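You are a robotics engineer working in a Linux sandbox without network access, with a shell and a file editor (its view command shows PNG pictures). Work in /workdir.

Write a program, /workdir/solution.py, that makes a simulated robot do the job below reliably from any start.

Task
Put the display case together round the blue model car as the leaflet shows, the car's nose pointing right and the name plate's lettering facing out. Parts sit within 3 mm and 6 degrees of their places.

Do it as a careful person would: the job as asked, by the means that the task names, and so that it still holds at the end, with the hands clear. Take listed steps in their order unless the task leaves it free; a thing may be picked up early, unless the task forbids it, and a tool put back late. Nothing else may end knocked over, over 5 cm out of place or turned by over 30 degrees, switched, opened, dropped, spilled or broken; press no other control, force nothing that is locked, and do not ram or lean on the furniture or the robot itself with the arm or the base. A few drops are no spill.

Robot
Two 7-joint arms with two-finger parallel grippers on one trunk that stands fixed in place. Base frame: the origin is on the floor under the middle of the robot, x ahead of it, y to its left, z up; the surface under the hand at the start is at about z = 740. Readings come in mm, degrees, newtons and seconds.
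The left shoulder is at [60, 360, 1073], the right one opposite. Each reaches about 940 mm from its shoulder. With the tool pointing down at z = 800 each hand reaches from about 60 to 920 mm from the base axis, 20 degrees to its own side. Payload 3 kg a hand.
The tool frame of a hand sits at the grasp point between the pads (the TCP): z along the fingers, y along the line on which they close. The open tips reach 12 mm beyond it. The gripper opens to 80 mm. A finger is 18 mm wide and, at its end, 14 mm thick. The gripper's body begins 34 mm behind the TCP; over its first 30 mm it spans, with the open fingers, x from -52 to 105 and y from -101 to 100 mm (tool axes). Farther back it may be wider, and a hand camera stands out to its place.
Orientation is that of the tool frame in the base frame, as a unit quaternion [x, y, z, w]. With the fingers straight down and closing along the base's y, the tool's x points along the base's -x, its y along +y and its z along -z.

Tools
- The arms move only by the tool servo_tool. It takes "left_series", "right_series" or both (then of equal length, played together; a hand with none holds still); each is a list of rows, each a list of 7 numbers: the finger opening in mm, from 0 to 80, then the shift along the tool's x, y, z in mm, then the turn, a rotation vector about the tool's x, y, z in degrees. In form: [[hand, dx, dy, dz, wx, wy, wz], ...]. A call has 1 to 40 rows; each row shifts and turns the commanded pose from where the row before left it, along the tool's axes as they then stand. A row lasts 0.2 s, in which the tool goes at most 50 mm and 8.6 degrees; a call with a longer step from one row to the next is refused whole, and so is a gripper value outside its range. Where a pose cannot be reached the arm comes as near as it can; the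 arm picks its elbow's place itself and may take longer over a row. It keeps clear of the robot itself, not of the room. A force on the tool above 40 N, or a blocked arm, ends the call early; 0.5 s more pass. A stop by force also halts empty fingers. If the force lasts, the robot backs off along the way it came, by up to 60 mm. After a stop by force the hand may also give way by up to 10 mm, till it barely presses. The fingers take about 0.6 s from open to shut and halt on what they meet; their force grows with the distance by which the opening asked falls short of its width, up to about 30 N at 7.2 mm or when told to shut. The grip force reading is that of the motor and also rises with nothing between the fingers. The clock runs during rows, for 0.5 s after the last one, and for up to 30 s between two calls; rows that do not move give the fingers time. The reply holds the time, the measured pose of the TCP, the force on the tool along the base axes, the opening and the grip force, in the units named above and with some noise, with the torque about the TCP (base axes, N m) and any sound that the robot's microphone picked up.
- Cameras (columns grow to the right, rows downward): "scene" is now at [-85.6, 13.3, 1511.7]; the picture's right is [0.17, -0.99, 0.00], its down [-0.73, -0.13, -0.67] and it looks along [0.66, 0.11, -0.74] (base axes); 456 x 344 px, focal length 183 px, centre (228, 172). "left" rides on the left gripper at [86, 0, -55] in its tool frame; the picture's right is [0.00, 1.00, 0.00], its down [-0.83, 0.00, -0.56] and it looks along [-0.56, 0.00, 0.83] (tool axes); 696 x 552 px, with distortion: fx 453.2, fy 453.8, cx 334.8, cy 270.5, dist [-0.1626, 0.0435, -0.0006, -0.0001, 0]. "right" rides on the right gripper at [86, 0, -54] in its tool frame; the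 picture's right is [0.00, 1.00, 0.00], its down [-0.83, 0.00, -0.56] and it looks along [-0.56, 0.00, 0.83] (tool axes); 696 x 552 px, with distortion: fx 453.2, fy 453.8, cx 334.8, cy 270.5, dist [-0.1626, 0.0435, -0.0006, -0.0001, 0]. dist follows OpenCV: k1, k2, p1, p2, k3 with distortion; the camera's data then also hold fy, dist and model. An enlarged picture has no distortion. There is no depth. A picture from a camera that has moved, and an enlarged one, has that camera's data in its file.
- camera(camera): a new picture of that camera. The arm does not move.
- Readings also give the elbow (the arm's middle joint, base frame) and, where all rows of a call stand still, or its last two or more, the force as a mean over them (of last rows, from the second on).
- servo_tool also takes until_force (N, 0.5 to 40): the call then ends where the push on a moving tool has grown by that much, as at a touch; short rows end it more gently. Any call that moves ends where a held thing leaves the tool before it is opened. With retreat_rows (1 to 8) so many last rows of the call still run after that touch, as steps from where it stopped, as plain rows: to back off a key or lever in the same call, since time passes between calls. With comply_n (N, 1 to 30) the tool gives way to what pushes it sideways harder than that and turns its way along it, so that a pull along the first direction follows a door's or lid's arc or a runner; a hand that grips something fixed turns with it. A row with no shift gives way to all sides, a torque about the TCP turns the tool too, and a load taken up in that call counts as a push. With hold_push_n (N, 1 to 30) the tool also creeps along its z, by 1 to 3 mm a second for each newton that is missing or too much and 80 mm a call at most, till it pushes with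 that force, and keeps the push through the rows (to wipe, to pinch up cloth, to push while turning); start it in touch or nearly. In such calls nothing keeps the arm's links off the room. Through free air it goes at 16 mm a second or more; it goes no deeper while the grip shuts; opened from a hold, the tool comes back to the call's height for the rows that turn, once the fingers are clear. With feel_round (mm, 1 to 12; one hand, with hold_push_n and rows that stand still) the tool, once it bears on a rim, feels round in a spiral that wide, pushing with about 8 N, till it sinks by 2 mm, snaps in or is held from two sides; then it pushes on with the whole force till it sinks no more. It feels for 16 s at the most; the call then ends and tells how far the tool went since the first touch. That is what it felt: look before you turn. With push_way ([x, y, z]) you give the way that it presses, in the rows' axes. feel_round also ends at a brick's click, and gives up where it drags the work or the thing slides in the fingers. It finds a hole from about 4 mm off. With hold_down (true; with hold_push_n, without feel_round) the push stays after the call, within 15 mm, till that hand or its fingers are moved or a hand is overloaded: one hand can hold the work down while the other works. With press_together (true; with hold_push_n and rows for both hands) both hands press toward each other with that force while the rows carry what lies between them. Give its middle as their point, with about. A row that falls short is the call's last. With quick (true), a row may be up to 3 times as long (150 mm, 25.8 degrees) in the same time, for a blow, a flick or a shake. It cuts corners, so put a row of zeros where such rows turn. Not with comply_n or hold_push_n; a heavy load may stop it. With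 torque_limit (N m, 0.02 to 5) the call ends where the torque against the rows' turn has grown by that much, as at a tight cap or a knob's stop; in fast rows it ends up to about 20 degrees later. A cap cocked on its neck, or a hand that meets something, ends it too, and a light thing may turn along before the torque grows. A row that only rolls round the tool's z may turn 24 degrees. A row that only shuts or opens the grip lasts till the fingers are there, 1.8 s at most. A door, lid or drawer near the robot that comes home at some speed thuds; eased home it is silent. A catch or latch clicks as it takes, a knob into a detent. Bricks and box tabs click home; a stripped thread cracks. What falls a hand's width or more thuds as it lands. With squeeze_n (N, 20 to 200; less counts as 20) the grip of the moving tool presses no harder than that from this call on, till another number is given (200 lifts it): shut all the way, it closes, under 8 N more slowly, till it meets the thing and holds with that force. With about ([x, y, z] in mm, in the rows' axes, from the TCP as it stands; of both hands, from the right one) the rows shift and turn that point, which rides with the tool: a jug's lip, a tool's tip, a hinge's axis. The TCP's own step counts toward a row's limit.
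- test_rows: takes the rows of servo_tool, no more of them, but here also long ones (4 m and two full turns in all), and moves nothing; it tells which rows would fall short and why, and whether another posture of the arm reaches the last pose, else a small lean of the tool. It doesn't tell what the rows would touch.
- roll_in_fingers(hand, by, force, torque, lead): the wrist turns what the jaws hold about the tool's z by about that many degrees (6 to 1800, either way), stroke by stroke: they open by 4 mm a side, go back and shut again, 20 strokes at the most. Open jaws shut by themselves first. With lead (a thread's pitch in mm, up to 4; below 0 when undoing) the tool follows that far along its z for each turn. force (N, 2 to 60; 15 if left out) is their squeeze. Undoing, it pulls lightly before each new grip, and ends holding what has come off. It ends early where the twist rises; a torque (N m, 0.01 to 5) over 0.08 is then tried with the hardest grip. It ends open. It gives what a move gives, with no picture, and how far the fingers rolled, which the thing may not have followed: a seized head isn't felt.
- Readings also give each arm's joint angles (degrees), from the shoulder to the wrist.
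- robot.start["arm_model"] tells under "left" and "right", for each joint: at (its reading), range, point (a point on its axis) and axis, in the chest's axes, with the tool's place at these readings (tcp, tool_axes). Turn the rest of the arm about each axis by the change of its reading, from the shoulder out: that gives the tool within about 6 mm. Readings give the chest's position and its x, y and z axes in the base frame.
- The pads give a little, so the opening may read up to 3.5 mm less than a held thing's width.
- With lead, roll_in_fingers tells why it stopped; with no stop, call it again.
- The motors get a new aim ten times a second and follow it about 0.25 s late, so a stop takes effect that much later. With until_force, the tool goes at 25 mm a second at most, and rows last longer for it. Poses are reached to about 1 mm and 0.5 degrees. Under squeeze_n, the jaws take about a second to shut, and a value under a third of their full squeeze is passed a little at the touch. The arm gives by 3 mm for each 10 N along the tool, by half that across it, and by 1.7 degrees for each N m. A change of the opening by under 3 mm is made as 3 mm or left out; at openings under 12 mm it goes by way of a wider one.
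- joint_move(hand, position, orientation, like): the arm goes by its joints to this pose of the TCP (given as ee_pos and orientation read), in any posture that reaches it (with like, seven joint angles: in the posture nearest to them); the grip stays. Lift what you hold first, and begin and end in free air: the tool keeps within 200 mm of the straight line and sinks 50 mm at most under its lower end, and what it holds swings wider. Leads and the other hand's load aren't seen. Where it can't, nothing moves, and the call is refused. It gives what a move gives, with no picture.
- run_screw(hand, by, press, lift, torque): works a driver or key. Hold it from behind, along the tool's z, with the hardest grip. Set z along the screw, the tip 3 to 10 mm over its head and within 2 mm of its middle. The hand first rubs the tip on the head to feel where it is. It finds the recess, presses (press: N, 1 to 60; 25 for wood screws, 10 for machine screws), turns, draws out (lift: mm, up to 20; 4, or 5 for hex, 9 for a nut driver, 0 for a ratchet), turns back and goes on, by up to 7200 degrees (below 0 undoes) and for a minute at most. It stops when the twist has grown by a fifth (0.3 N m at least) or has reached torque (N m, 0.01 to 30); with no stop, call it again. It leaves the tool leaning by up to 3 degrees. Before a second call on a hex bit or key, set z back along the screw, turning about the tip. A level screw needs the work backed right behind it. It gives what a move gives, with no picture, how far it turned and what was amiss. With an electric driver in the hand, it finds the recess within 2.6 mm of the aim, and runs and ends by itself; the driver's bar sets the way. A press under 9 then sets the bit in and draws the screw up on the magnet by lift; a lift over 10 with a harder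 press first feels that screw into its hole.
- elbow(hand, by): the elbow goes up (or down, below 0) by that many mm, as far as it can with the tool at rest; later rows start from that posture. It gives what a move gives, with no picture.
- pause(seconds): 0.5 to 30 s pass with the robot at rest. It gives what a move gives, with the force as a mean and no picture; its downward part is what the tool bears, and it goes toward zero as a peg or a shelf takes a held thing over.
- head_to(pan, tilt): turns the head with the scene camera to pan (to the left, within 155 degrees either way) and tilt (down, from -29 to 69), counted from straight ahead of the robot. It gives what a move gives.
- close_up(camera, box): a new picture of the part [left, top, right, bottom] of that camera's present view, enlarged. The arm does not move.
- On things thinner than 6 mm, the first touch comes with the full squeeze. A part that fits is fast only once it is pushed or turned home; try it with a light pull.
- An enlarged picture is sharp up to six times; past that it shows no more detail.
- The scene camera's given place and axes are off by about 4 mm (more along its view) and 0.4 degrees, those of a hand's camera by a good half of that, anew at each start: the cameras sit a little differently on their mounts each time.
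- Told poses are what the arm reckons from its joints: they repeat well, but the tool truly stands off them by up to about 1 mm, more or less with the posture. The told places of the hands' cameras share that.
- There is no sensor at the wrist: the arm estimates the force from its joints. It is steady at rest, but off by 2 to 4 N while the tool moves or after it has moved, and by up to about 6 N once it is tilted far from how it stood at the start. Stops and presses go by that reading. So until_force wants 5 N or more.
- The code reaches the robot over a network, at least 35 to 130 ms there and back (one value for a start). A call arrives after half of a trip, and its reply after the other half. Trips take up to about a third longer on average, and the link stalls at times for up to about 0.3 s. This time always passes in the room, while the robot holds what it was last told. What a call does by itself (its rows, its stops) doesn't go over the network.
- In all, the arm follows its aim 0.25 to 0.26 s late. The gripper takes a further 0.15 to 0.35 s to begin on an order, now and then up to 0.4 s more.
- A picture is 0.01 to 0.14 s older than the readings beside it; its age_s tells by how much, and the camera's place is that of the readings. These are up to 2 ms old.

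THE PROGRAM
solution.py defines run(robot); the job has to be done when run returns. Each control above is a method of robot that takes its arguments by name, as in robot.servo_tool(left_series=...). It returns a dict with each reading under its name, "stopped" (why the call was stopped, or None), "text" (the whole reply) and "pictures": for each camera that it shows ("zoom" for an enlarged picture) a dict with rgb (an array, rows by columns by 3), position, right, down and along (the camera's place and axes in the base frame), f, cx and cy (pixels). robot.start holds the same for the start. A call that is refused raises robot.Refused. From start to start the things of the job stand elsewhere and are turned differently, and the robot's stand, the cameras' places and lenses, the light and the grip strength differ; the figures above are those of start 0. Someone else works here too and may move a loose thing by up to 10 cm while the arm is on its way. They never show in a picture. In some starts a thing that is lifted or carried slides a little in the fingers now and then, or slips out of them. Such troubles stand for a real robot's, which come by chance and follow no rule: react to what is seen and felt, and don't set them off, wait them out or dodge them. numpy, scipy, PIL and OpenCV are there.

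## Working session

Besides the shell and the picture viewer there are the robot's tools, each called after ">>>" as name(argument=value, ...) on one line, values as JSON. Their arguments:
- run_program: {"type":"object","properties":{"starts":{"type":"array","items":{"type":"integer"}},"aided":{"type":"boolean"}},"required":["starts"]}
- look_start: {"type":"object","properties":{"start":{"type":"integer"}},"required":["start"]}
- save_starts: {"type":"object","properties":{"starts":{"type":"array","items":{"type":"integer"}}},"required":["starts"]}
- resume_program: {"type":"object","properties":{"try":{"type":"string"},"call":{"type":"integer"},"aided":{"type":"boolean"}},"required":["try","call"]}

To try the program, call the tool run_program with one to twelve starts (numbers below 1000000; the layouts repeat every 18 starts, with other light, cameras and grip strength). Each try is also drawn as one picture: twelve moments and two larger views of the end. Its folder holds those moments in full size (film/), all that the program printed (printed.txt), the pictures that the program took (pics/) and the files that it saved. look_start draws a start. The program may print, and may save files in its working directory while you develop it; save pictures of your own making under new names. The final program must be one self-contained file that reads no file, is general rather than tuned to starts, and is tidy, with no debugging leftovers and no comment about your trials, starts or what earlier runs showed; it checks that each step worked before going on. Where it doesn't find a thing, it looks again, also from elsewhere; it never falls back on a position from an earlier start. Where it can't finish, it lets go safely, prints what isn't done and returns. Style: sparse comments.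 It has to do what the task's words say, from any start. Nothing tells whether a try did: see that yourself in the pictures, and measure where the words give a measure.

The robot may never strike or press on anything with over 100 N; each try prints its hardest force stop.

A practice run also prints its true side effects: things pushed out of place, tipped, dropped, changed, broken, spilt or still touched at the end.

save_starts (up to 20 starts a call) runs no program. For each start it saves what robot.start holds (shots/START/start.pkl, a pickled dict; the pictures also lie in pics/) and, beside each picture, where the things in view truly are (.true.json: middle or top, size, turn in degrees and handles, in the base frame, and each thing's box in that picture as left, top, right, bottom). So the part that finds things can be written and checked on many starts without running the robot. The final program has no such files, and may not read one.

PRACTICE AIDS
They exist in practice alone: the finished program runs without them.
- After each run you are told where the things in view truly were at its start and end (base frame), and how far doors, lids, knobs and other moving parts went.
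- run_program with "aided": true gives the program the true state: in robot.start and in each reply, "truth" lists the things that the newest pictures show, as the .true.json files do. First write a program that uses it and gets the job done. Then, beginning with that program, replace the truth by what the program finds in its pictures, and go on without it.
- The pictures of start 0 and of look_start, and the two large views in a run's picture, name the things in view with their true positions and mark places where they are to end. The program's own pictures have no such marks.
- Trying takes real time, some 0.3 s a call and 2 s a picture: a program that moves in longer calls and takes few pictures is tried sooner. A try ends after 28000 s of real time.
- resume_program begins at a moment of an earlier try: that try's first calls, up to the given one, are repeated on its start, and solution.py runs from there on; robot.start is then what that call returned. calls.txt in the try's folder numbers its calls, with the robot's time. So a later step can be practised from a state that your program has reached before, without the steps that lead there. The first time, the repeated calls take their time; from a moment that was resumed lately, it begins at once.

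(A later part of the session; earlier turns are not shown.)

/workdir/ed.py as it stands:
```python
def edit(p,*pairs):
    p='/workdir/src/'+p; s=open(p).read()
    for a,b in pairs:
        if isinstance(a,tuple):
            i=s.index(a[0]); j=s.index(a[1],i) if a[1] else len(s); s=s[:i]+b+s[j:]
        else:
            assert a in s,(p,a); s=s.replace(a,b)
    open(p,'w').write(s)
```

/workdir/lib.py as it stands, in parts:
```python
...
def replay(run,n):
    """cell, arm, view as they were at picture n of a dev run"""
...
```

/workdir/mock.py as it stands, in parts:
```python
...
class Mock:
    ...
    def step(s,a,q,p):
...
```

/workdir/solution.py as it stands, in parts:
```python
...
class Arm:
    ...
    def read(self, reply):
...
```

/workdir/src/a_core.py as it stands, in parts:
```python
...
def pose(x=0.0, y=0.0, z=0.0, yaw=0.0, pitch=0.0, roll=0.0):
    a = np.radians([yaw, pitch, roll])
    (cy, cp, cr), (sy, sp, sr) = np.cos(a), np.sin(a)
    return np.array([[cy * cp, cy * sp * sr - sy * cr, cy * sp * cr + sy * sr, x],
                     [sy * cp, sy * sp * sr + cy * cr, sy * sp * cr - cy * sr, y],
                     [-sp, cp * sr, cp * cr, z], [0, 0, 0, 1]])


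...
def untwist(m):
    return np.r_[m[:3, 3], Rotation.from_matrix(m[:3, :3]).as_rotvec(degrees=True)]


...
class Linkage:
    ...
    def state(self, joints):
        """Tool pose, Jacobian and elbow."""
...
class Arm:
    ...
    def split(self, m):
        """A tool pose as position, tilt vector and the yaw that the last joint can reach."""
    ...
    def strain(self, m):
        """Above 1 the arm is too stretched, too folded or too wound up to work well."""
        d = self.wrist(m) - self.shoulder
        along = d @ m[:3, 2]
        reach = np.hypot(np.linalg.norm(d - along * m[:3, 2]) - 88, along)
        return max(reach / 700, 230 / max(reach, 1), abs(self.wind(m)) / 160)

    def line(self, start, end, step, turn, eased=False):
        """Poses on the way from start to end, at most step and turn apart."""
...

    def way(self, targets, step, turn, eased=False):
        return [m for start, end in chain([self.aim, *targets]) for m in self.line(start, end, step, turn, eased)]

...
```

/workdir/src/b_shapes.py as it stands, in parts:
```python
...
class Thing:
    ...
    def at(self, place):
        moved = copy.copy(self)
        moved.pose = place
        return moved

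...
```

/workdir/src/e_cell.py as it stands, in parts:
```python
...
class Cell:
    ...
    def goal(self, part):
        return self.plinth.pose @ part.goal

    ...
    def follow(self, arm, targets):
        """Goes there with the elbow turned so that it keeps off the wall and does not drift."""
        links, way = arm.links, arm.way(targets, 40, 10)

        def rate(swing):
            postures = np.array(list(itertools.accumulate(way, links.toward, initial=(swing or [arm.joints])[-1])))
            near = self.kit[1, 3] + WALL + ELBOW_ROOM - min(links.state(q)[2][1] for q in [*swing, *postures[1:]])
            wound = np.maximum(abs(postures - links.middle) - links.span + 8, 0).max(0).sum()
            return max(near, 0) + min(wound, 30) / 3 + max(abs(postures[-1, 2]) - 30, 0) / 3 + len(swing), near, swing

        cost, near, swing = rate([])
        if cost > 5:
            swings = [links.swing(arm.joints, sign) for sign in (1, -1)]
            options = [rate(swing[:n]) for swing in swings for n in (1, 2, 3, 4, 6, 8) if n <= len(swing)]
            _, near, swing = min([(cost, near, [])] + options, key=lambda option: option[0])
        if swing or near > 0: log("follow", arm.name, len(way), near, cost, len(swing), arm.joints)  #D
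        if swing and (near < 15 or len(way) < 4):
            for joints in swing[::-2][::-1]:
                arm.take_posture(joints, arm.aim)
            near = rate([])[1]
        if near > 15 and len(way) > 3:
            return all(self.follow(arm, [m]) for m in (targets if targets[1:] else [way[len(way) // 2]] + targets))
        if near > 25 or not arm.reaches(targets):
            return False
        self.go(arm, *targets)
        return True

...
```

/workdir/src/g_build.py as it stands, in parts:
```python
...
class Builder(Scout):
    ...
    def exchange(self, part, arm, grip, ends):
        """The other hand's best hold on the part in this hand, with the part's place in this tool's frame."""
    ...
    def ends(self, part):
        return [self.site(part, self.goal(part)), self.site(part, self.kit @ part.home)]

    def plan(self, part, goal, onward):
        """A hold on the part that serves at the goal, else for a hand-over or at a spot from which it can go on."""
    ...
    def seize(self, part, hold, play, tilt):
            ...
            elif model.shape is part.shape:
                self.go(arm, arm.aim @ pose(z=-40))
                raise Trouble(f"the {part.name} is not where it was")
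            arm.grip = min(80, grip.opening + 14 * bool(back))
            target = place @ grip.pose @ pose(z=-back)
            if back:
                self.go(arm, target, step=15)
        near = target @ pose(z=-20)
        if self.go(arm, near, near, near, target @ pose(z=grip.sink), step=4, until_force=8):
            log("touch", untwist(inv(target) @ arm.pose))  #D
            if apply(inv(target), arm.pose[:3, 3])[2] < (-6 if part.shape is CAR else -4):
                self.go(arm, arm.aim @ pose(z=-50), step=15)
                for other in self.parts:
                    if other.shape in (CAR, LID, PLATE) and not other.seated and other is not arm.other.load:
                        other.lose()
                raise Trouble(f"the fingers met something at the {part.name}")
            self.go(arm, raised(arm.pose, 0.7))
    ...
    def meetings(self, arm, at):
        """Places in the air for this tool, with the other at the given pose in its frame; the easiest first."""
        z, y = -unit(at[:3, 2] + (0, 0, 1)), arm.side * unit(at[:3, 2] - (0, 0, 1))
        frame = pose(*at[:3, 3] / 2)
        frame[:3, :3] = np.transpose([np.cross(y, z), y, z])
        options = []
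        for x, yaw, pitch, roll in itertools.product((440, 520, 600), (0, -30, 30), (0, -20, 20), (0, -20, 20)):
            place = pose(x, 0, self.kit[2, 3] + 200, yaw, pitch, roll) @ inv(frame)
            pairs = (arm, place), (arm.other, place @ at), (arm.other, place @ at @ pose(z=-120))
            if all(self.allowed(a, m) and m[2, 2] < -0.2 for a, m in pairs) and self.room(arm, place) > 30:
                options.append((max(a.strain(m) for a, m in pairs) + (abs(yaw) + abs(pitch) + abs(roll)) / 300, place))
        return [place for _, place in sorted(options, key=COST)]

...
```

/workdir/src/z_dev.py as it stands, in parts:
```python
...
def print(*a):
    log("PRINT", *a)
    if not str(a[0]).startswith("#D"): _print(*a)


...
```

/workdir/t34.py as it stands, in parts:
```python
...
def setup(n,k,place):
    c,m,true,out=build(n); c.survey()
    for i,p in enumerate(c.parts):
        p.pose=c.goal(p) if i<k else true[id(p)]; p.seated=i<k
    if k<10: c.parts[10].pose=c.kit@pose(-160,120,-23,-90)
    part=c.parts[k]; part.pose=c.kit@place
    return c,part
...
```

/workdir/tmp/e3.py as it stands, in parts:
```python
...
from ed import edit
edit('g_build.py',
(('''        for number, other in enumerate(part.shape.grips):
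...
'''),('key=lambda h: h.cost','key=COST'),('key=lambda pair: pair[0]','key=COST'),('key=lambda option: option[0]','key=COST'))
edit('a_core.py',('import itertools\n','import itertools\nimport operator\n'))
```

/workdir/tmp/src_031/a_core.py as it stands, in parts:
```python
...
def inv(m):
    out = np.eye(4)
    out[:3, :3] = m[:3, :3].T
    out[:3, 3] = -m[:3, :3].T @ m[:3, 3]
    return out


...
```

```bash
cd /workdir && cat > tmp/a.py <<'E'
from lib import *
F=[]
for run,n,lay in (('035_start3',73,3),('035_start13',68,13),('035_start3',78,3),('035_start13',73,13)):
    c,arm=replay(run,n)
    for i in (5,6):
        p=c.parts[i]
        if p.pose is not None and .05<abs(p.pose[2,2])<.9:
            print(run,n,i,untwist(inv(c.kit)@p.pose),c.kit[:3,3]); F.append((lay,i,inv(c.kit)@p.pose))
pickle.dump(F,open('tmp/lane.pkl','wb'))
E
python tmp/a.py; F=tmp/lane.pkl python t34.py 0 1 2 3 4 5
```

```text
035_start3 73 5 [103.35 -45.21  -5.79  59.68 -49.46 -72.76] [606.71  15.85 771.87]
035_start13 68 5 [105.26 -54.77  -8.25  53.33 -53.15 -78.21] [607.46  64.88 771.91]
035_start3 78 5 [103.35 -45.21  -5.79  59.68 -49.46 -72.76] [606.71  15.85 771.87]
035_start3 78 6 [-117.42  -21.86  -21.77   78.63  -79.33  -63.25] [606.71  15.85 771.87]
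035_start13 73 5 [105.26 -54.77  -8.25  53.33 -53.15 -78.21] [607.46  64.88 771.91]
035_start13 73 6 [-128.72    5.07  -23.18   75.16  -79.12  -67.64] [607.46  64.88 771.91]
0 3 5 [103. -45.  -6.  60. -49. -73.] gaps {'bench': -0.9, 'plinth': 0.3, 'studs': 4.6, 'holders': 2.4, 'corner post': 6.5, 'car': 6.9} 79
    right 0.95 -1.7 bench 8.6 75 [  1.  11.   0. -83.]
    right 0.95 -2.1 bench 7.6 80 [  1.  11.   0. -83.]
    right 0.95 -2.2 long pane 7.6 80 [ 1. 11.  0. 97.]
1 13 5 [105. -55.  -8.  53. -53. -78.] gaps {'bench': -0.3, 'plinth': -0.1, 'holders': 4.6, 'corner post': 2.1} 57
    right 0.97 -2.1 bench 8.6 75 [ 0. 13.  0. 90.]
    right 0.97 -2.1 bench 8.6 75 [  0.  13.   0. -90.]
    right 0.97 -2.7 bench 7.6 80 [ 0. 13.  0. 90.]
2 3 5 [103. -45.  -6.  60. -49. -73.] gaps {'bench': -0.9, 'plinth': 0.3, 'studs': 4.6, 'holders': 2.4, 'corner post': 6.5, 'car': 6.9} 79
    right 0.95 -1.7 bench 8.6 75 [  1.  11.   0. -83.]
    right 0.95 -2.1 bench 7.6 80 [  1.  11.   0. -83.]
    right 0.95 -2.2 long pane 7.6 80 [ 1. 11.  0. 97.]
3 3 6 [-117.  -22.  -22.   79.  -79.  -63.] gaps {'bench': 0.6, 'plinth': 2.6, 'name plate': 4.4} 391
    right 0.74 -11.3 plinth 6.0 80 [  0. -13.   0.  89.]
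    left 0.61 -11.3 plinth 6.0 80 [  0. -13.   0. -91.]
    left 0.64 -11.4 bench 8.6 75 [ -0. -21.  -0. -91.]
4 13 5 [105. -55.  -8.  53. -53. -78.] gaps {'bench': -0.3, 'plinth': -0.1, 'holders': 4.6, 'corner post': 2.1} 57
    right 0.97 -2.1 bench 8.6 75 [ 0. 13.  0. 90.]
    right 0.97 -2.1 bench 8.6 75 [  0.  13.   0. -90.]
    right 0.97 -2.7 bench 7.6 80 [ 0. 13.  0. 90.]
5 13 6 [-129.    5.  -23.   75.  -79.  -68.] gaps {'bench': -0.3, 'plinth': 8.1, 'name plate': -3.5} 464
    left 0.61 -0.0 plinth 5.0 75 [  0. -10.   0. -94.]
    right 0.68 -0.0 plinth 5.0 75 [  0. -10.   0.  86.]
    left 0.64 -0.3 bench 6.0 75 [  0. -10.   0. -94.]
```

View /workdir/tmp/m.png

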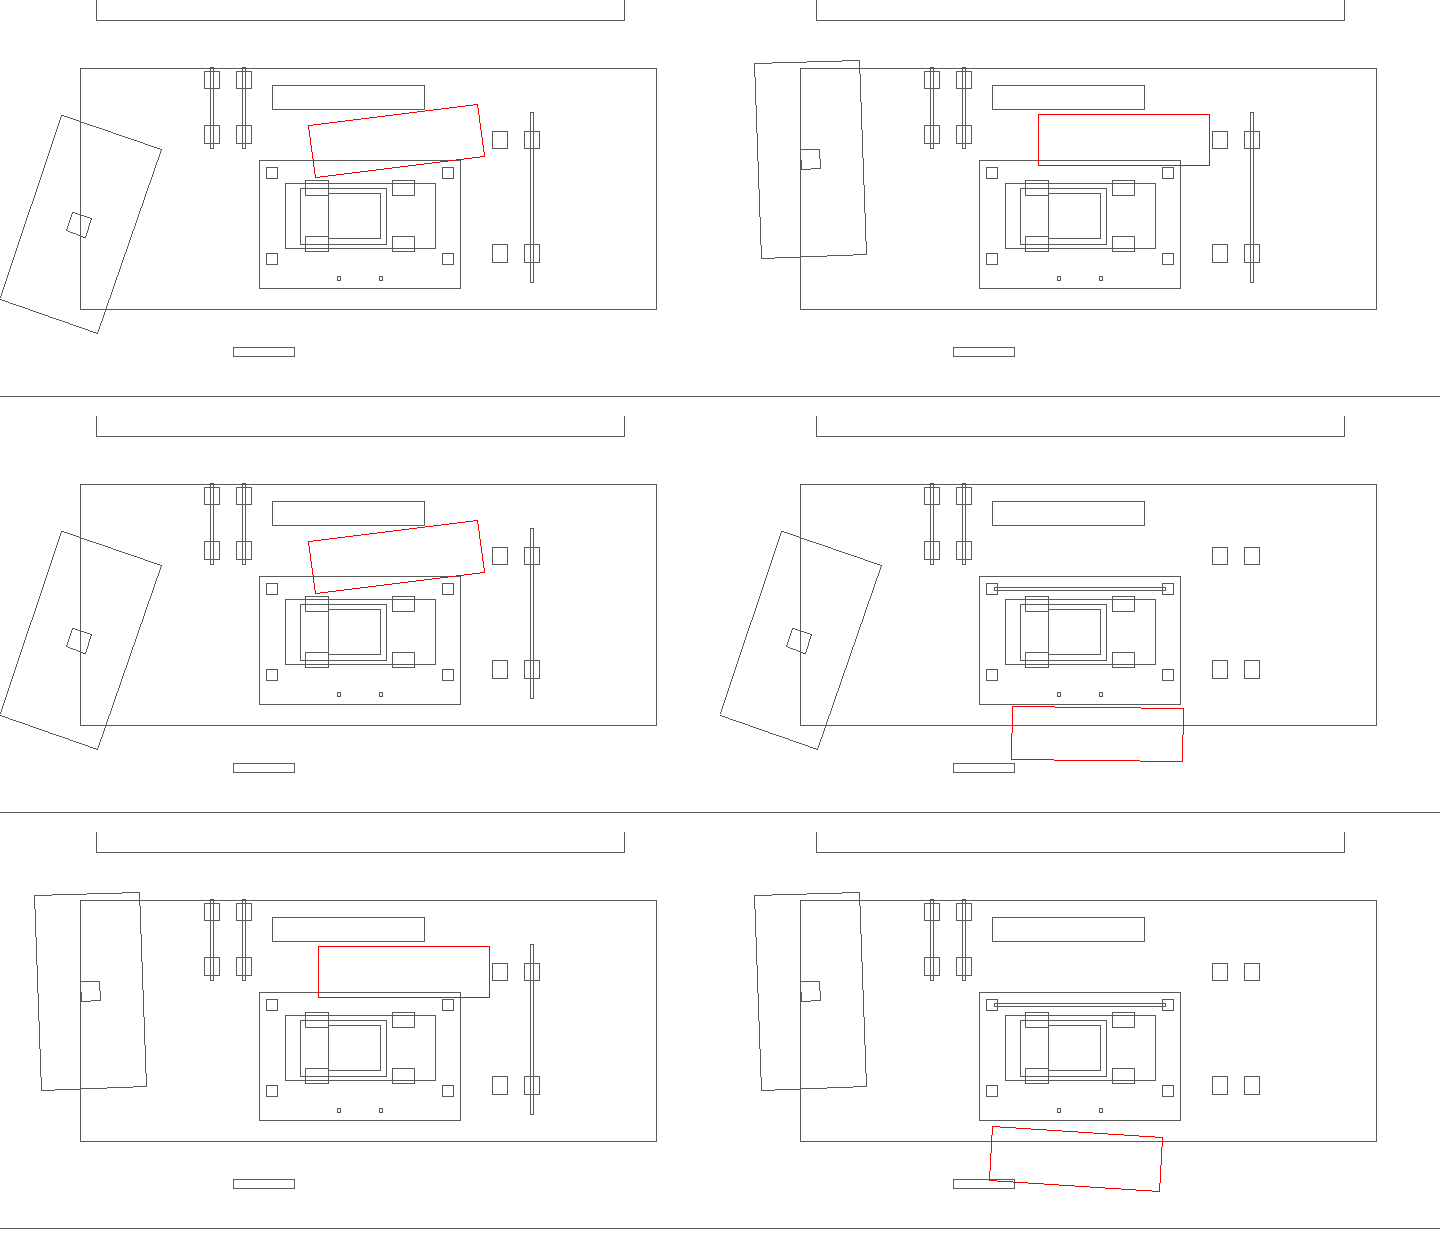

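```bash
cd /workdir && cat > tmp/e1.py <<'E'
from ed import edit
edit('a_core.py',('''    def way(self, targets''','''    def bend(self, m):
        """How far the wrist would be bent there, with the elbow as it was at the start."""
        way = self.line(self.links.state(self.easy)[0], m, 100, 25)
        return functools.reduce(self.links.toward, way, self.easy)[5]

    def way(self, targets'''))
E
python tmp/e1.py; cat > tmp/a.py <<'E'
from t34 import *
for lay,k,place in ((13,6,pose(-166,-14,-30,90,0,90)),(3,7,pose(-160,100,-30,20,0,90)),(2,1,pose(-60,200,-15,0,90))):
    c,part=setup(lay,k,place); c.barred=[]
    hold,_=c.plan(part,c.goal(part),lambda s:True)
    arm=hold.arm; arm.load=part; arm.held=inv(hold.grip.pose)
    h=c.exchange(part,arm,hold.grip,c.ends(part)); at=h.place@h.grip.pose
    t0=time.time(); M=c.meetings(arm,at); print(arm.name,len(M))
    R=[(arm.split(p)[:6].round(),[round(a.bend(m)) for a,m in ((arm,p),(arm,p@pose(z=-110)),(arm.other,p@at),(arm.other,p@at@pose(z=-120)))],[round(a.strain(m),2) for a,m in ((arm,p),(arm.other,p@at))]) for p in M]
    for r in R[:2]+sorted(R,key=lambda r:-min(r[1]))[:3]: print('  ',*r)
    print(time.time()-t0)
E
python tmp/a.py
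```

```text
Traceback (most recent call last):
  File "/workdir/tmp/a.py", line 6, in <module>
    h=c.exchange(part,arm,hold.grip,c.ends(part)); at=h.place@h.grip.pose
                                                              ^^^^^^^^^^^
AttributeError: 'NoneType' object has no attribute 'pose'
```

```bash
cd /workdir && sed -i 's/^    h=c.exchange(part,arm,hold.grip,c.ends(part)); at=/    h=c.exchange(part,arm,hold.grip,c.ends(part)); print(hold.grip.cost,h.cost)\n    if not h.grip: continue\n    at=/' tmp/a.py && sed -i 's/((13,6,pose(-166,-14,-30,90,0,90)),/((13,6,pose(-166,-30,-30.5,90,0,90)),(13,6,pose(-166,-60,-30.5,90,0,90)),(1,6,pose(0,-280,-20.5,0,0,90)),(2,5,pose(0,-280,-20.5,30,0,90)),/' tmp/a.py && python tmp/a.py
```

```text
6.0 2.158963394428816
left 55
   [553.  34. 985. -32. -36.  -0.] [-6, -13, 48, 60] [np.float64(0.61), np.float64(0.57)]
   [475.  35. 973. -22. -12.  -0.] [16, 31, 73, 86] [np.float64(0.62), np.float64(0.6)]
   [645.  13. 957. -25.  19.   0.] [64, 78, 64, 76] [np.float64(0.88), np.float64(0.66)]
   [565.  13. 957. -25.  19.   0.] [57, 72, 61, 72] [np.float64(0.77), np.float64(0.6)]
   [562.  11. 949. -66.  10.   0.] [57, 70, 59, 76] [np.float64(0.84), np.float64(0.67)]
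0.5897090435028076
6.0 2.158963394428816
left 55
   [553.  34. 985. -32. -36.  -0.] [-6, -13, 48, 60] [np.float64(0.61), np.float64(0.57)]
   [475.  35. 973. -22. -12.  -0.] [16, 31, 73, 86] [np.float64(0.62), np.float64(0.6)]
   [645.  13. 957. -25.  19.   0.] [64, 78, 64, 76] [np.float64(0.88), np.float64(0.66)]
   [565.  13. 957. -25.  19.   0.] [57, 72, 61, 72] [np.float64(0.77), np.float64(0.6)]
   [562.  11. 949. -66.  10.   0.] [57, 70, 59, 76] [np.float64(0.84), np.float64(0.67)]
0.6097092628479004
6.0 10.283822046795775
right 74
   [500. -24. 957.  45.  -0.   0.] [35, 42, 41, 54] [np.float64(0.58), np.float64(0.62)]
   [500. -28. 966.  25.  -0.   0.] [29, 44, 55, 65] [np.float64(0.6), np.float64(0.6)]
   [573. -18. 958.  66.  10.   0.] [69, 79, 68, 84] [np.float64(0.68), np.float64(0.86)]
   [579. -28. 974.  25.  19.   0.] [62, 77, 67, 79] [np.float64(0.79), np.float64(0.74)]
   [493. -18. 958.  66.  10.   0.] [65, 72, 62, 78] [np.float64(0.58), np.float64(0.75)]
0.5867383480072021
6.0 3.078318175426732
right 58
   [489. -37. 964.  39.  22.   0.] [59, 73, 15, 13] [np.float64(0.65), np.float64(0.64)]
   [474. -13. 959.  65.   0.   0.] [43, 57, 38, 53] [np.float64(0.63), np.float64(0.72)]
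   [557. -19. 986.  25.  19.   0.] [62, 77, 64, 77] [np.float64(0.77), np.float64(0.84)]
   [477. -19. 986.  25.  19.   0.] [57, 72, 64, 76] [np.float64(0.67), np.float64(0.84)]
   [393. -13. 975.  66.  10.   0.] [56, 68, 56, 72] [np.float64(0.74), np.float64(0.68)]
0.6495428085327148
4.0 8.964512441107882
right 68
   [458. -20. 954.  46.  16.   0.] [51, 64, 52, 68] [np.float64(0.61), np.float64(0.62)]
   [543. -20. 962.  45.  -0.   0.] [36, 50, 34, 47] [np.float64(0.7), np.float64(0.58)]
   [621. -22. 961.  25.  19.   0.] [62, 77, 63, 76] [np.float64(0.84), np.float64(0.69)]
   [536. -15. 949.  66.  10.   0.] [58, 70, 60, 77] [np.float64(0.7), np.float64(0.7)]
   [456. -15. 949.  66.  10.   0.] [59, 70, 56, 74] [np.float64(0.7), np.float64(0.61)]
0.6983752250671387
2.4499999999999993 3.9628638116359163
left 52
   [522.  27. 968. -66. -10.  -0.] [50, 58, 7, 24] [np.float64(0.62), np.float64(0.59)]
   [602.  27. 968. -66. -10.  -0.] [50, 60, 11, 26] [np.float64(0.65), np.float64(0.65)]
   [598.  27. 968. -66.  10.   0.] [65, 76, 62, 79] [np.float64(0.85), np.float64(0.82)]
   [518.  27. 968. -66.  10.   0.] [63, 74, 57, 74] [np.float64(0.86), np.float64(0.71)]
   [602.  27. 976. -46.  16.   0.] [62, 75, 55, 71] [np.float64(0.92), np.float64(0.76)]
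0.5071556568145752
```

```bash
cd /workdir && cat > tmp/e1.py <<'E'
from ed import edit
edit('g_build.py',('''                options.append((max(a.strain(m) for a, m in pairs) + (abs(yaw) + abs(pitch) + abs(roll)) / 300, place))
''','''                strain, bend = max(a.strain(m) for a, m in pairs), min(a.bend(m) for a, m in pairs)
                options.append((strain + max(0, 45 - bend) / 100 + (abs(yaw) + abs(pitch) + abs(roll)) / 300, place))
'''),
('target @ pose(z=grip.sink), step=4, until_force=8)','target @ pose(z=grip.sink), step=2 if grip.sink else 4, until_force=8)'))
edit('e_cell.py',('''        if near > 15 and len(way) > 3:
''','''        # With the wrist bent backwards the arm swings its elbow unforeseeably, so it goes step by step.
        if near > 15 and len(way) > 3 or arm.joints[5] < 0 and len(way) > 1:
'''),('(targets if targets[1:] else [way[len(way) // 2]] + targets)','(targets if targets[1:] else [way[(len(way) - 1) // 2]] + targets)'))
E
python tmp/e1.py; python mock.py 0 2 7 2>&1 | cut -c1-250; ./build.sh dev; python -c "import ast;ast.parse(open('solution.py').read())"
```

```text
0 [507. 115.] cpu 14 sim 577 elbow 168 True plate:L-0 via(-160,80,-90) post:L-90 post:L-90 post:L-90 post:L0 car:R180 pane:L0 pane:R0 pane:L-0 pane:L0 lid:L-48 plate:R-0/23e(c4.1 w76)
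2 [657. 115.] cpu 12 sim 616 elbow 162 True plate:L81e(c3.6 w76) via(-160,160,-90) post:L0/22 post:L0/22 post:L0/30 post:L0/22 car:R67/13 pane:L0 pane:R0/8 pane:L0/15 pane:L0/15 lid:L80 plate:L0/30e(c3.6 w76)
7 [457. 115.] cpu 20 sim 639 elbow 162 True plate:L0 via(0,240,-60) post:L-90 post:L-90 post:L-90 post:L-0 car:R47/5 via(0,-480,-90) car:R90 pane:R0 pane:R-0 pane:L0 pane:L0 lid:L54/4 plate:L30/23e(c4.1 w76)
1940 solution.py
```

>>> run_program(starts=[18,19,20,21,22,23,24,25,26])

```text
start 18: the program ran to its end; ended at 967 s after 613 calls; force stops 0; side effects: none; picture: runs/036_start18/film.png
truly, at the start (base frame, mm): slotted corner post middle [665.0, 205.0, 793.0], turned -90.0 degrees; slotted corner post middle [665.0, 155.0, 793.0], turned -90.0 degrees; slotted corner post middle [665.0, 105.0, 793.0], turned -90.0 degrees; slotted corner post middle [665.0, 55.0, 793.0], turned -90.0 degrees; blue model car middle [541.0, -185.0, 774.0], turned 0.0 degrees; long clear pane middle [540.0, -60.0, 784.0], turned 0.0 degrees; long clear pane middle [540.0, -100.0, 784.0], turned 0.0 degrees; short clear pane middle [652.0, 300.0, 784.0], turned 0.0 degrees; short clear pane middle [652.0, 260.0, 784.0], turned 0.0 degrees; clear case lid middle [553.0, 445.0, 766.0], turned -138.0 degrees; name plate middle [490.0, 283.0, 759.0], turned 0.0 degrees; case plinth middle [507.0, 115.0, 765.0], turned -90.0 degrees; display case project board middle [560.0, 105.0, 754.0], turned -90.0 degrees; display case leaflet middle [864.0, 160.0, 873.0], turned -81.0 degrees
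truly, at the end (base frame, mm): slotted corner post middle [571.0, 225.0, 797.0], turned 0.0 degrees; slotted corner post middle [463.0, 225.0, 797.0], turned 0.0 degrees; slotted corner post middle [463.0, 5.0, 797.0], turned -90.0 degrees; slotted corner post middle [571.0, 5.0, 797.0], turned -90.0 degrees; blue model car middle [518.0, 115.0, 796.0], turned -90.0 degrees; long clear pane middle [571.0, 115.0, 806.0], turned -90.0 degrees; long clear pane middle [463.0, 115.0, 806.0], turned 90.0 degrees; short clear pane middle [517.0, 225.0, 806.0], turned 0.0 degrees; short clear pane middle [518.0, 5.0, 806.0], turned 0.0 degrees; clear case lid middle [517.0, 116.0, 849.0], turned -90.0 degrees; name plate middle [439.0, 115.0, 781.0], turned -90.0 degrees; folded blue t-shirt middle [660.0, 803.0, 771.0], turned -89.0 degrees; folded blue t-shirt middle [663.0, 807.0, 750.0], turned -91.0 degrees
the name plate slipped from the fingers
The display case is complete.

start 19: the program ran to its end; ended at 593 s after 425 calls; force stops 0; side effects: none; picture: runs/036_start19/film.png
truly, at the start (base frame, mm): slotted corner post middle [615.0, 205.0, 793.0], turned -90.0 degrees; slotted corner post middle [615.0, 155.0, 793.0], turned -90.0 degrees; slotted corner post middle [615.0, 105.0, 793.0], turned -90.0 degrees; slotted corner post middle [615.0, 55.0, 793.0], turned -90.0 degrees; blue model car middle [534.0, -262.0, 769.0], turned -133.0 degrees; long clear pane middle [490.0, -60.0, 784.0], turned 0.0 degrees; long clear pane middle [490.0, -100.0, 784.0], turned 0.0 degrees; short clear pane middle [602.0, 300.0, 784.0], turned 0.0 degrees; short clear pane middle [602.0, 260.0, 784.0], turned 0.0 degrees; clear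 case lid middle [569.0, 452.0, 766.0], turned 110.0 degrees; name plate middle [500.0, 285.0, 759.0], turned -2.0 degrees; case plinth middle [457.0, 115.0, 765.0], turned -90.0 degrees; display case project board middle [510.0, 105.0, 754.0], turned -90.0 degrees; display case leaflet middle [802.0, 25.0, 873.0], turned -90.0 degrees
truly, at the end (base frame, mm): slotted corner post middle [521.0, 225.0, 797.0], turned 0.0 degrees; slotted corner post middle [413.0, 225.0, 797.0], turned -1.0 degrees; slotted corner post middle [413.0, 5.0, 797.0], turned -90.0 degrees; slotted corner post middle [521.0, 5.0, 797.0], turned -90.0 degrees; blue model car middle [468.0, 116.0, 796.0], turned -90.0 degrees; long clear pane middle [521.0, 115.0, 806.0], turned 90.0 degrees; long clear pane middle [413.0, 115.0, 806.0], turned 90.0 degrees; short clear pane middle [468.0, 225.0, 806.0], turned 0.0 degrees; short clear pane middle [468.0, 5.0, 806.0], turned 0.0 degrees; clear case lid middle [467.0, 115.0, 849.0], turned 90.0 degrees; name plate middle [389.0, 115.0, 781.0], turned -90.0 degrees; folded blue t-shirt middle [610.0, 803.0, 771.0], turned -89.0 degrees; folded blue t-shirt middle [613.0, 807.0, 750.0], turned -91.0 degrees
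the corner post did not go home
The display case is complete.

start 20: the program ran to its end; ended at 594 s after 437 calls; force stops 0; side effects: none; picture: runs/036_start20/film.png
truly, at the start (base frame, mm): slotted corner post middle [815.0, 205.0, 793.0], turned -90.0 degrees; slotted corner post middle [815.0, 155.0, 793.0], turned -90.0 degrees; slotted corner post middle [815.0, 105.0, 793.0], turned -90.0 degrees; slotted corner post middle [815.0, 55.0, 793.0], turned -90.0 degrees; blue model car middle [653.0, -257.0, 769.0], turned -113.0 degrees; long clear pane middle [690.0, -60.0, 784.0], turned 0.0 degrees; long clear pane middle [690.0, -100.0, 784.0], turned 0.0 degrees; short clear pane middle [802.0, 300.0, 784.0], turned 0.0 degrees; short clear pane middle [802.0, 260.0, 784.0], turned 0.0 degrees; clear case lid middle [644.0, 413.0, 766.0], turned -10.0 degrees; name plate middle [626.0, 276.0, 759.0], turned -9.0 degrees; case plinth middle [657.0, 115.0, 765.0], turned -90.0 degrees; display case project board middle [710.0, 105.0, 754.0], turned -90.0 degrees
truly, at the end (base frame, mm): slotted corner post middle [721.0, 225.0, 797.0], turned -89.0 degrees; slotted corner post middle [613.0, 225.0, 797.0], turned -90.0 degrees; slotted corner post middle [613.0, 5.0, 797.0], turned -90.0 degrees; slotted corner post middle [721.0, 5.0, 797.0], turned -90.0 degrees; blue model car middle [668.0, 114.0, 796.0], turned -90.0 degrees; long clear pane middle [721.0, 115.0, 806.0], turned -90.0 degrees; long clear pane middle [613.0, 115.0, 806.0], turned 90.0 degrees; short clear pane middle [667.0, 225.0, 806.0], turned 0.0 degrees; short clear pane middle [668.0, 5.0, 806.0], turned 0.0 degrees; clear case lid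 middle [668.0, 115.0, 849.0], turned -90.0 degrees; name plate middle [589.0, 116.0, 781.0], turned -90.0 degrees
The display case is complete.

start 21: the program ran to its end; ended at 578 s after 417 calls; force stops 0; side effects: none; picture: runs/036_start21/film.png
truly, at the start (base frame, mm): slotted corner post middle [765.0, 105.0, 793.0], turned -90.0 degrees; slotted corner post middle [765.0, 55.0, 793.0], turned -90.0 degrees; slotted corner post middle [765.0, 5.0, 793.0], turned -90.0 degrees; slotted corner post middle [765.0, -45.0, 793.0], turned -90.0 degrees; blue model car middle [696.0, -341.0, 769.0], turned -100.0 degrees; long clear pane middle [640.0, -160.0, 784.0], turned 0.0 degrees; long clear pane middle [640.0, -200.0, 784.0], turned 0.0 degrees; short clear pane middle [752.0, 200.0, 784.0], turned 0.0 degrees; short clear pane middle [752.0, 160.0, 784.0], turned 0.0 degrees; clear case lid middle [606.0, 366.0, 765.0], turned -19.0 degrees; name plate middle [590.0, 183.0, 759.0], turned 0.0 degrees; case plinth middle [607.0, 15.0, 765.0], turned -90.0 degrees; display case project board middle [660.0, 5.0, 754.0], turned -90.0 degrees; display case leaflet middle [964.0, -91.0, 873.0], turned -96.0 degrees
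truly, at the end (base frame, mm): slotted corner post middle [671.0, 125.0, 797.0], turned 0.0 degrees; slotted corner post middle [563.0, 125.0, 797.0], turned 0.0 degrees; slotted corner post middle [563.0, -95.0, 797.0], turned -90.0 degrees; slotted corner post middle [671.0, -95.0, 797.0], turned -180.0 degrees; blue model car middle [617.0, 15.0, 796.0], turned -90.0 degrees; long clear pane middle [671.0, 15.0, 806.0], turned 90.0 degrees; long clear pane middle [563.0, 15.0, 806.0], turned 90.0 degrees; short clear pane middle [617.0, 126.0, 806.0], turned 0.0 degrees; short clear pane middle [618.0, -95.0, 806.0], turned 0.0 degrees; clear case lid middle [617.0, 15.0, 849.0], turned -90.0 degrees; name plate middle [539.0, 15.0, 781.0], turned -90.0 degrees
The display case is complete.

start 22: the program ran to its end; ended at 657 s after 469 calls; force stops 0; side effects: none; picture: runs/036_start22/film.png
truly, at the start (base frame, mm): slotted corner post middle [765.0, 55.0, 793.0], turned -90.0 degrees; slotted corner post middle [765.0, 5.0, 793.0], turned -90.0 degrees; slotted corner post middle [765.0, -45.0, 793.0], turned -90.0 degrees; slotted corner post middle [765.0, -95.0, 793.0], turned -90.0 degrees; blue model car middle [648.0, -385.0, 769.0], turned -86.0 degrees; long clear pane middle [640.0, -210.0, 784.0], turned 0.0 degrees; long clear pane middle [640.0, -250.0, 784.0], turned 0.0 degrees; short clear pane middle [752.0, 150.0, 784.0], turned 0.0 degrees; short clear pane middle [752.0, 110.0, 784.0], turned 0.0 degrees; clear case lid middle [572.0, 316.0, 764.0], turned 165.0 degrees; name plate middle [553.0, 143.0, 759.0], turned -19.0 degrees; case plinth middle [607.0, -35.0, 765.0], turned -90.0 degrees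; display case project board middle [660.0, -45.0, 754.0], turned -90.0 degrees
truly, at the end (base frame, mm): slotted corner post middle [671.0, 75.0, 797.0], turned 0.0 degrees; slotted corner post middle [563.0, 75.0, 797.0], turned 180.0 degrees; slotted corner post middle [563.0, -145.0, 797.0], turned -90.0 degrees; slotted corner post middle [671.0, -145.0, 797.0], turned -180.0 degrees; blue model car middle [617.0, -36.0, 796.0], turned -90.0 degrees; long clear pane middle [671.0, -35.0, 806.0], turned 90.0 degrees; long clear pane middle [563.0, -35.0, 806.0], turned 90.0 degrees; short clear pane middle [618.0, 75.0, 806.0], turned 0.0 degrees; short clear pane middle [617.0, -146.0, 806.0], turned 0.0 degrees; clear case lid middle [618.0, -36.0, 849.0], turned 90.0 degrees; name plate middle [539.0, -35.0, 781.0], turned -91.0 degrees
the long pane slipped from the fingers
The display case is complete.

start 23: the program ran to its end; ended at 578 s after 437 calls; force stops 0; side effects: none; picture: runs/036_start23/film.png
truly, at the start (base frame, mm): slotted corner post middle [815.0, 205.0, 793.0], turned -90.0 degrees; slotted corner post middle [815.0, 155.0, 793.0], turned -90.0 degrees; slotted corner post middle [815.0, 105.0, 793.0], turned -90.0 degrees; slotted corner post middle [815.0, 55.0, 793.0], turned -90.0 degrees; blue model car middle [724.0, -248.0, 769.0], turned 126.0 degrees; long clear pane middle [690.0, -60.0, 784.0], turned 0.0 degrees; long clear pane middle [690.0, -100.0, 784.0], turned 0.0 degrees; short clear pane middle [802.0, 300.0, 784.0], turned 0.0 degrees; short clear pane middle [802.0, 260.0, 784.0], turned 0.0 degrees; clear case lid middle [641.0, 467.0, 766.0], turned 103.0 degrees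; name plate middle [640.0, 283.0, 759.0], turned 0.0 degrees; case plinth middle [657.0, 115.0, 765.0], turned -90.0 degrees; display case project board middle [710.0, 105.0, 754.0], turned -90.0 degrees; display case leaflet middle [1000.0, 61.0, 873.0], turned -93.0 degrees
truly, at the end (base frame, mm): slotted corner post middle [721.0, 225.0, 797.0], turned -90.0 degrees; slotted corner post middle [613.0, 225.0, 797.0], turned -90.0 degrees; slotted corner post middle [613.0, 5.0, 797.0], turned -90.0 degrees; slotted corner post middle [721.0, 5.0, 797.0], turned -90.0 degrees; blue model car middle [668.0, 114.0, 796.0], turned -90.0 degrees; long clear pane middle [721.0, 114.0, 806.0], turned -90.0 degrees; long clear pane middle [613.0, 115.0, 806.0], turned 90.0 degrees; short clear pane middle [667.0, 225.0, 806.0], turned 0.0 degrees; short clear pane middle [667.0, 4.0, 806.0], turned 0.0 degrees; clear case lid middle [668.0, 115.0, 849.0], turned 90.0 degrees; name plate middle [589.0, 115.0, 781.0], turned -90.0 degrees
The display case is complete.

start 24: the program ran to its end; ended at 776 s after 523 calls; force stops 0; side effects: none; picture: runs/036_start24/film.png
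truly, at the start (base frame, mm): slotted corner post middle [665.0, 105.0, 793.0], turned -90.0 degrees; slotted corner post middle [665.0, 55.0, 793.0], turned -90.0 degrees; slotted corner post middle [665.0, 5.0, 793.0], turned -90.0 degrees; slotted corner post middle [665.0, -45.0, 793.0], turned -90.0 degrees; blue model car middle [541.0, -285.0, 774.0], turned 0.0 degrees; long clear pane middle [540.0, -160.0, 784.0], turned 0.0 degrees; long clear pane middle [540.0, -200.0, 784.0], turned 0.0 degrees; short clear pane middle [652.0, 200.0, 784.0], turned 0.0 degrees; short clear pane middle [652.0, 160.0, 784.0], turned 0.0 degrees; clear case lid middle [627.0, 343.0, 765.0], turned 13.0 degrees; name plate middle [472.0, 202.0, 759.0], turned 178.0 degrees; case plinth middle [507.0, 15.0, 765.0], turned -90.0 degrees; display case project board middle [560.0, 5.0, 754.0], turned -90.0 degrees
truly, at the end (base frame, mm): slotted corner post middle [571.0, 125.0, 797.0], turned 0.0 degrees; slotted corner post middle [463.0, 125.0, 797.0], turned 0.0 degrees; slotted corner post middle [463.0, -95.0, 797.0], turned -90.0 degrees; slotted corner post middle [571.0, -95.0, 797.0], turned -180.0 degrees; blue model car middle [518.0, 15.0, 796.0], turned -90.0 degrees; long clear pane middle [571.0, 15.0, 806.0], turned 90.0 degrees; long clear pane middle [464.0, 15.0, 806.0], turned 90.0 degrees; short clear pane middle [517.0, 125.0, 806.0], turned 0.0 degrees; short clear pane middle [518.0, -95.0, 806.0], turned 0.0 degrees; clear case lid middle [518.0, 15.0, 849.0], turned 90.0 degrees; name plate middle [439.0, 15.0, 781.0], turned -90.0 degrees
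the car slipped from the fingers
the car slipped from the fingers
the long pane slipped from the fingers
the lid slipped from the fingers
The display case is complete.

start 25: the program ran to its end; ended at 628 s after 451 calls; force stops 0; side effects: none; picture: runs/036_start25/film.png
truly, at the start (base frame, mm): slotted corner post middle [615.0, 205.0, 793.0], turned -90.0 degrees; slotted corner post middle [615.0, 155.0, 793.0], turned -90.0 degrees; slotted corner post middle [615.0, 105.0, 793.0], turned -90.0 degrees; slotted corner post middle [615.0, 55.0, 793.0], turned -90.0 degrees; blue model car middle [471.0, -256.0, 769.0], turned 47.0 degrees; long clear pane middle [490.0, -60.0, 784.0], turned 0.0 degrees; long clear pane middle [490.0, -100.0, 784.0], turned 0.0 degrees; short clear pane middle [602.0, 300.0, 784.0], turned 0.0 degrees; short clear pane middle [602.0, 260.0, 784.0], turned 0.0 degrees; clear case lid middle [486.0, 481.0, 765.0], turned 144.0 degrees; name plate middle [440.0, 283.0, 759.0], turned 0.0 degrees; case plinth middle [457.0, 115.0, 765.0], turned -90.0 degrees; display case project board middle [510.0, 105.0, 754.0], turned -90.0 degrees
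truly, at the end (base frame, mm): slotted corner post middle [521.0, 225.0, 797.0], turned 0.0 degrees; slotted corner post middle [413.0, 225.0, 797.0], turned 1.0 degrees; slotted corner post middle [413.0, 5.0, 797.0], turned -90.0 degrees; slotted corner post middle [521.0, 5.0, 797.0], turned -90.0 degrees; blue model car middle [467.0, 115.0, 796.0], turned -90.0 degrees; long clear pane middle [521.0, 115.0, 806.0], turned 90.0 degrees; long clear pane middle [413.0, 115.0, 806.0], turned 90.0 degrees; short clear pane middle [467.0, 225.0, 806.0], turned 0.0 degrees; short clear pane middle [467.0, 5.0, 806.0], turned 0.0 degrees; clear case lid middle [467.0, 115.0, 849.0], turned 90.0 degrees; name plate middle [389.0, 115.0, 781.0], turned -90.0 degrees; folded blue t-shirt middle [610.0, 803.0, 771.0], turned -89.0 degrees; folded blue t-shirt middle [613.0, 807.0, 750.0], turned -91.0 degrees
The display case is complete.

start 26: the program ran to its end; ended at 642 s after 452 calls; force stops 1, the hardest at 40 N; side effects: none; picture: runs/036_start26/film.png
truly, at the start (base frame, mm): slotted corner post middle [715.0, 105.0, 793.0], turned -90.0 degrees; slotted corner post middle [715.0, 55.0, 793.0], turned -90.0 degrees; slotted corner post middle [715.0, 5.0, 793.0], turned -90.0 degrees; slotted corner post middle [715.0, -45.0, 793.0], turned -90.0 degrees; blue model car middle [566.0, -357.0, 769.0], turned -97.0 degrees; long clear pane middle [590.0, -160.0, 784.0], turned 0.0 degrees; long clear pane middle [590.0, -200.0, 784.0], turned 0.0 degrees; short clear pane middle [702.0, 200.0, 784.0], turned 0.0 degrees; short clear pane middle [702.0, 160.0, 784.0], turned 0.0 degrees; clear case lid middle [501.0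, 311.0, 766.0], turned 173.0 degrees; name plate middle [540.0, 183.0, 759.0], turned 0.0 degrees; case plinth middle [557.0, 15.0, 765.0], turned -90.0 degrees; display case project board middle [610.0, 5.0, 754.0], turned -90.0 degrees; display case leaflet middle [911.0, 70.0, 873.0], turned -94.0 degrees
truly, at the end (base frame, mm): slotted corner post middle [621.0, 125.0, 797.0], turned 0.0 degrees; slotted corner post middle [513.0, 125.0, 797.0], turned 0.0 degrees; slotted corner post middle [513.0, -95.0, 797.0], turned -90.0 degrees; slotted corner post middle [621.0, -95.0, 797.0], turned -180.0 degrees; blue model car middle [568.0, 14.0, 796.0], turned -90.0 degrees; long clear pane middle [621.0, 15.0, 806.0], turned 90.0 degrees; long clear pane middle [514.0, 15.0, 806.0], turned 90.0 degrees; short clear pane middle [567.0, 125.0, 806.0], turned 0.0 degrees; short clear pane middle [567.0, -96.0, 806.0], turned 0.0 degrees; clear case lid middle [567.0, 14.0, 849.0], turned 90.0 degrees; name plate middle [489.0, 15.0, 781.0], turned -89.0 degrees
the name plate is not where it was
The display case is complete.
```

```bash
cd /workdir; python ev.py 036 170
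```

```text
== 036_start18 [' 967 #159 END elbow -367.10 cpu 187.51']
  73 #13 !! servo_tool left stopped in row 4 (left hand): the held thing left the tool; the commanded pose is now the measured one [] [467. 270. 834.] [ 59.6 10.9 -42.9 152
  107 #19 FOUND name plate [-23. 146. -16.] tilt 90
  107 #19 nudge name plate left [483.16 261.17 773.83 0. -0. 0. 0. ] [471.16 285.17 773.83 0. -0. 0. 0. ]
  121 #19 nudged [-2.24 -1.37 0.2 0.11 -0.57 -0.11] [ 1.9 -2. 7.4]
  154 #24 FOUND name plate [-33. 166. -16.] tilt 90
  154 #24 plan name plate left 1.27 3.60
  256 #31 plan name plate left 3.87 4.10
  305 #37 inspect name plate 93 [0.93] [-3. -0. 2.16 0.01 10.91 0.08] [0. 0. 0.] SLID
  307 #38 inspect name plate 95 [0.95] [-3.66 0.22 2.15 -0.24 10.92 -0.03] [0. 0. 0.] SLID
  313 #39 down True -2.81 [ 0. -0.32 -2.84 -0.05 -0.19 0.18] [-0.6 -0.9 -0.4]
  326 #41 check 216 0.45 [ 2.93 2.19 -0.76 0.84 -0.43 1.27] 203.75
  332 #42 check 224 0.23 [-0.99 -4.71 0.57 0.87 0.1 0.99] 196.59
  362 #47 FOUND name plate [-56. 207. -16.] tilt 90
  362 #47 plan name plate left 2.46 4.10
  403 #53 inspect name plate 91 [0.95] [-3.06 -0. 1.59 -0.08 10.81 0.11] [0. 0. 0.] SLID
  405 #54 inspect name plate 91 [0.96] [-3.35 -0. 1.91 -0.09 10.74 0.01] [0. 0. 0.] SLID
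  411 #55 down True -2.89 [-0.16 -1.01 -2.71 0.17 -0.03 0.01] [ 0.7 -2.1 -0.3]
  415 #56 check 109 0.05 [ 0.88 0.96 0.15 -0.11 -0.06 1.31] 202.34
  418 #57 check 216 0.52 [ 0.37 5.6 -1.82 1.58 -0.63 0.11] 207.14
  450 #63 FOUND name plate [-63. 195. -13.] tilt 0
  903 #151 plan name plate left 0.95 4.10
  939 #157 inspect name plate 91 [0.91] [-0.69 0.08 0.2 -0.02 2.53 -0.03] [0. 0. 0.] SLID
  967 #159 The display case is complete.
== 036_start19 [' 593 #114 END elbow -373.00 cpu 39.36']
  215 #46 down True 14.39 [-0.26 0.58 14.39 0.2 0.12 0.26] [-0.1 0.2 0.9]
  216 #46 the post did not go home
  593 #114 The display case is complete.
== 036_start20 [' 593 #118 END elbow -371.10 cpu 37.08']
  593 #118 The display case is complete.
== 036_start21 [' 578 #112 END elbow -390.00 cpu 32.13']
  578 #112 The display case is complete.
== 036_start22 [' 657 #126 END elbow -392.00 cpu 42.80']
  290 #58 inspect car 274 [0.74 0.67] [-0.24 1.47 1.95 3.36 -0.24 0.4 ] [-0.24 -1.61 1.69] SLID
  333 #66 !! servo_tool right stopped in row 5 (right hand): the held thing left the tool; the commanded pose is now the measured one [] [ 640.16 -211.66 836.84] [ 15.1 28.
  361 #71 FOUND long pane [ 33. -174. 12.] tilt 0
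  607 #119 plan name plate left 0.69 4.10
  657 #126 The display case is complete.
== 036_start23 [' 578 #118 END elbow -365.00 cpu 34.86']
  578 #118 The display case is complete.
== 036_start24 [' 776 #147 END elbow -402.20 cpu 62.34']
  227 #45 !! servo_tool right stopped in row 4 (right hand): the held thing left the tool; the commanded pose is now the measured one [] [ 545.3 -286.7 911.8] [ 5.4 4.9 3.2
  254 #50 FOUND car [ 34. -312. 2.] tilt 0
  309 #60 FOUND car [ 33. -289. 1.] tilt 0
  386 #73 !! servo_tool right stopped in row 5 (right hand): the held thing left the tool; the commanded pose is now the measured one [] [ 540.88 -159.58 836.03] [ 11. 19.5
  420 #78 FOUND long pane [ 33. -175. 12.] tilt 0
  462 #87 inspect long pane 144 [0.68 0.62 0.92 0.55] [ 0.36 -0.82 22.88 0.82 0.16 0.14] [ 0.03 -0.27 0.04] SLID
  659 #127 !! servo_tool left stopped in row 5 (left hand): the held thing left the tool; the commanded pose is now the measured one [] [608.8 362.4 905.4] [-11.4 14.6 10.4
  683 #132 FOUND lid [100. 349. -7.] tilt 5
  728 #140 plan name plate left 0.87 4.10
  776 #147 The display case is complete.
== 036_start25 [' 628 #117 END elbow -380.10 cpu 48.24']
  628 #117 The display case is complete.
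== 036_start26 [' 642 #127 END elbow -450.00 cpu 41.79']
  65 #12 the name plate is not where it was
  382 #72 inspect long pane 125 [0.93 0.74 0.85 0.91] [ 0.32 1.53 2.77 -0.12 -0.75 0.28] [-0.34 -0.47 -0.47] SLID
  384 #76 inspect long pane 120 [0.73 0.75 0.76 0.93] [-0.65 -0.26 -2.56 0.33 0.73 -0.17] [0.52 0.6 0.78] SLID
  574 #116 !! servo_tool left stopped in row 1 (left hand): the force on the tool passed its limit at 40 N (the readings are from after the stop); the commanded pose is now
  627 #125 inspect name plate 99 [0.91] [-1.82 -0.73 0.91 0.45 4.37 0.31] [0. 0. 0.] SLID
  642 #127 The display case is complete.
```

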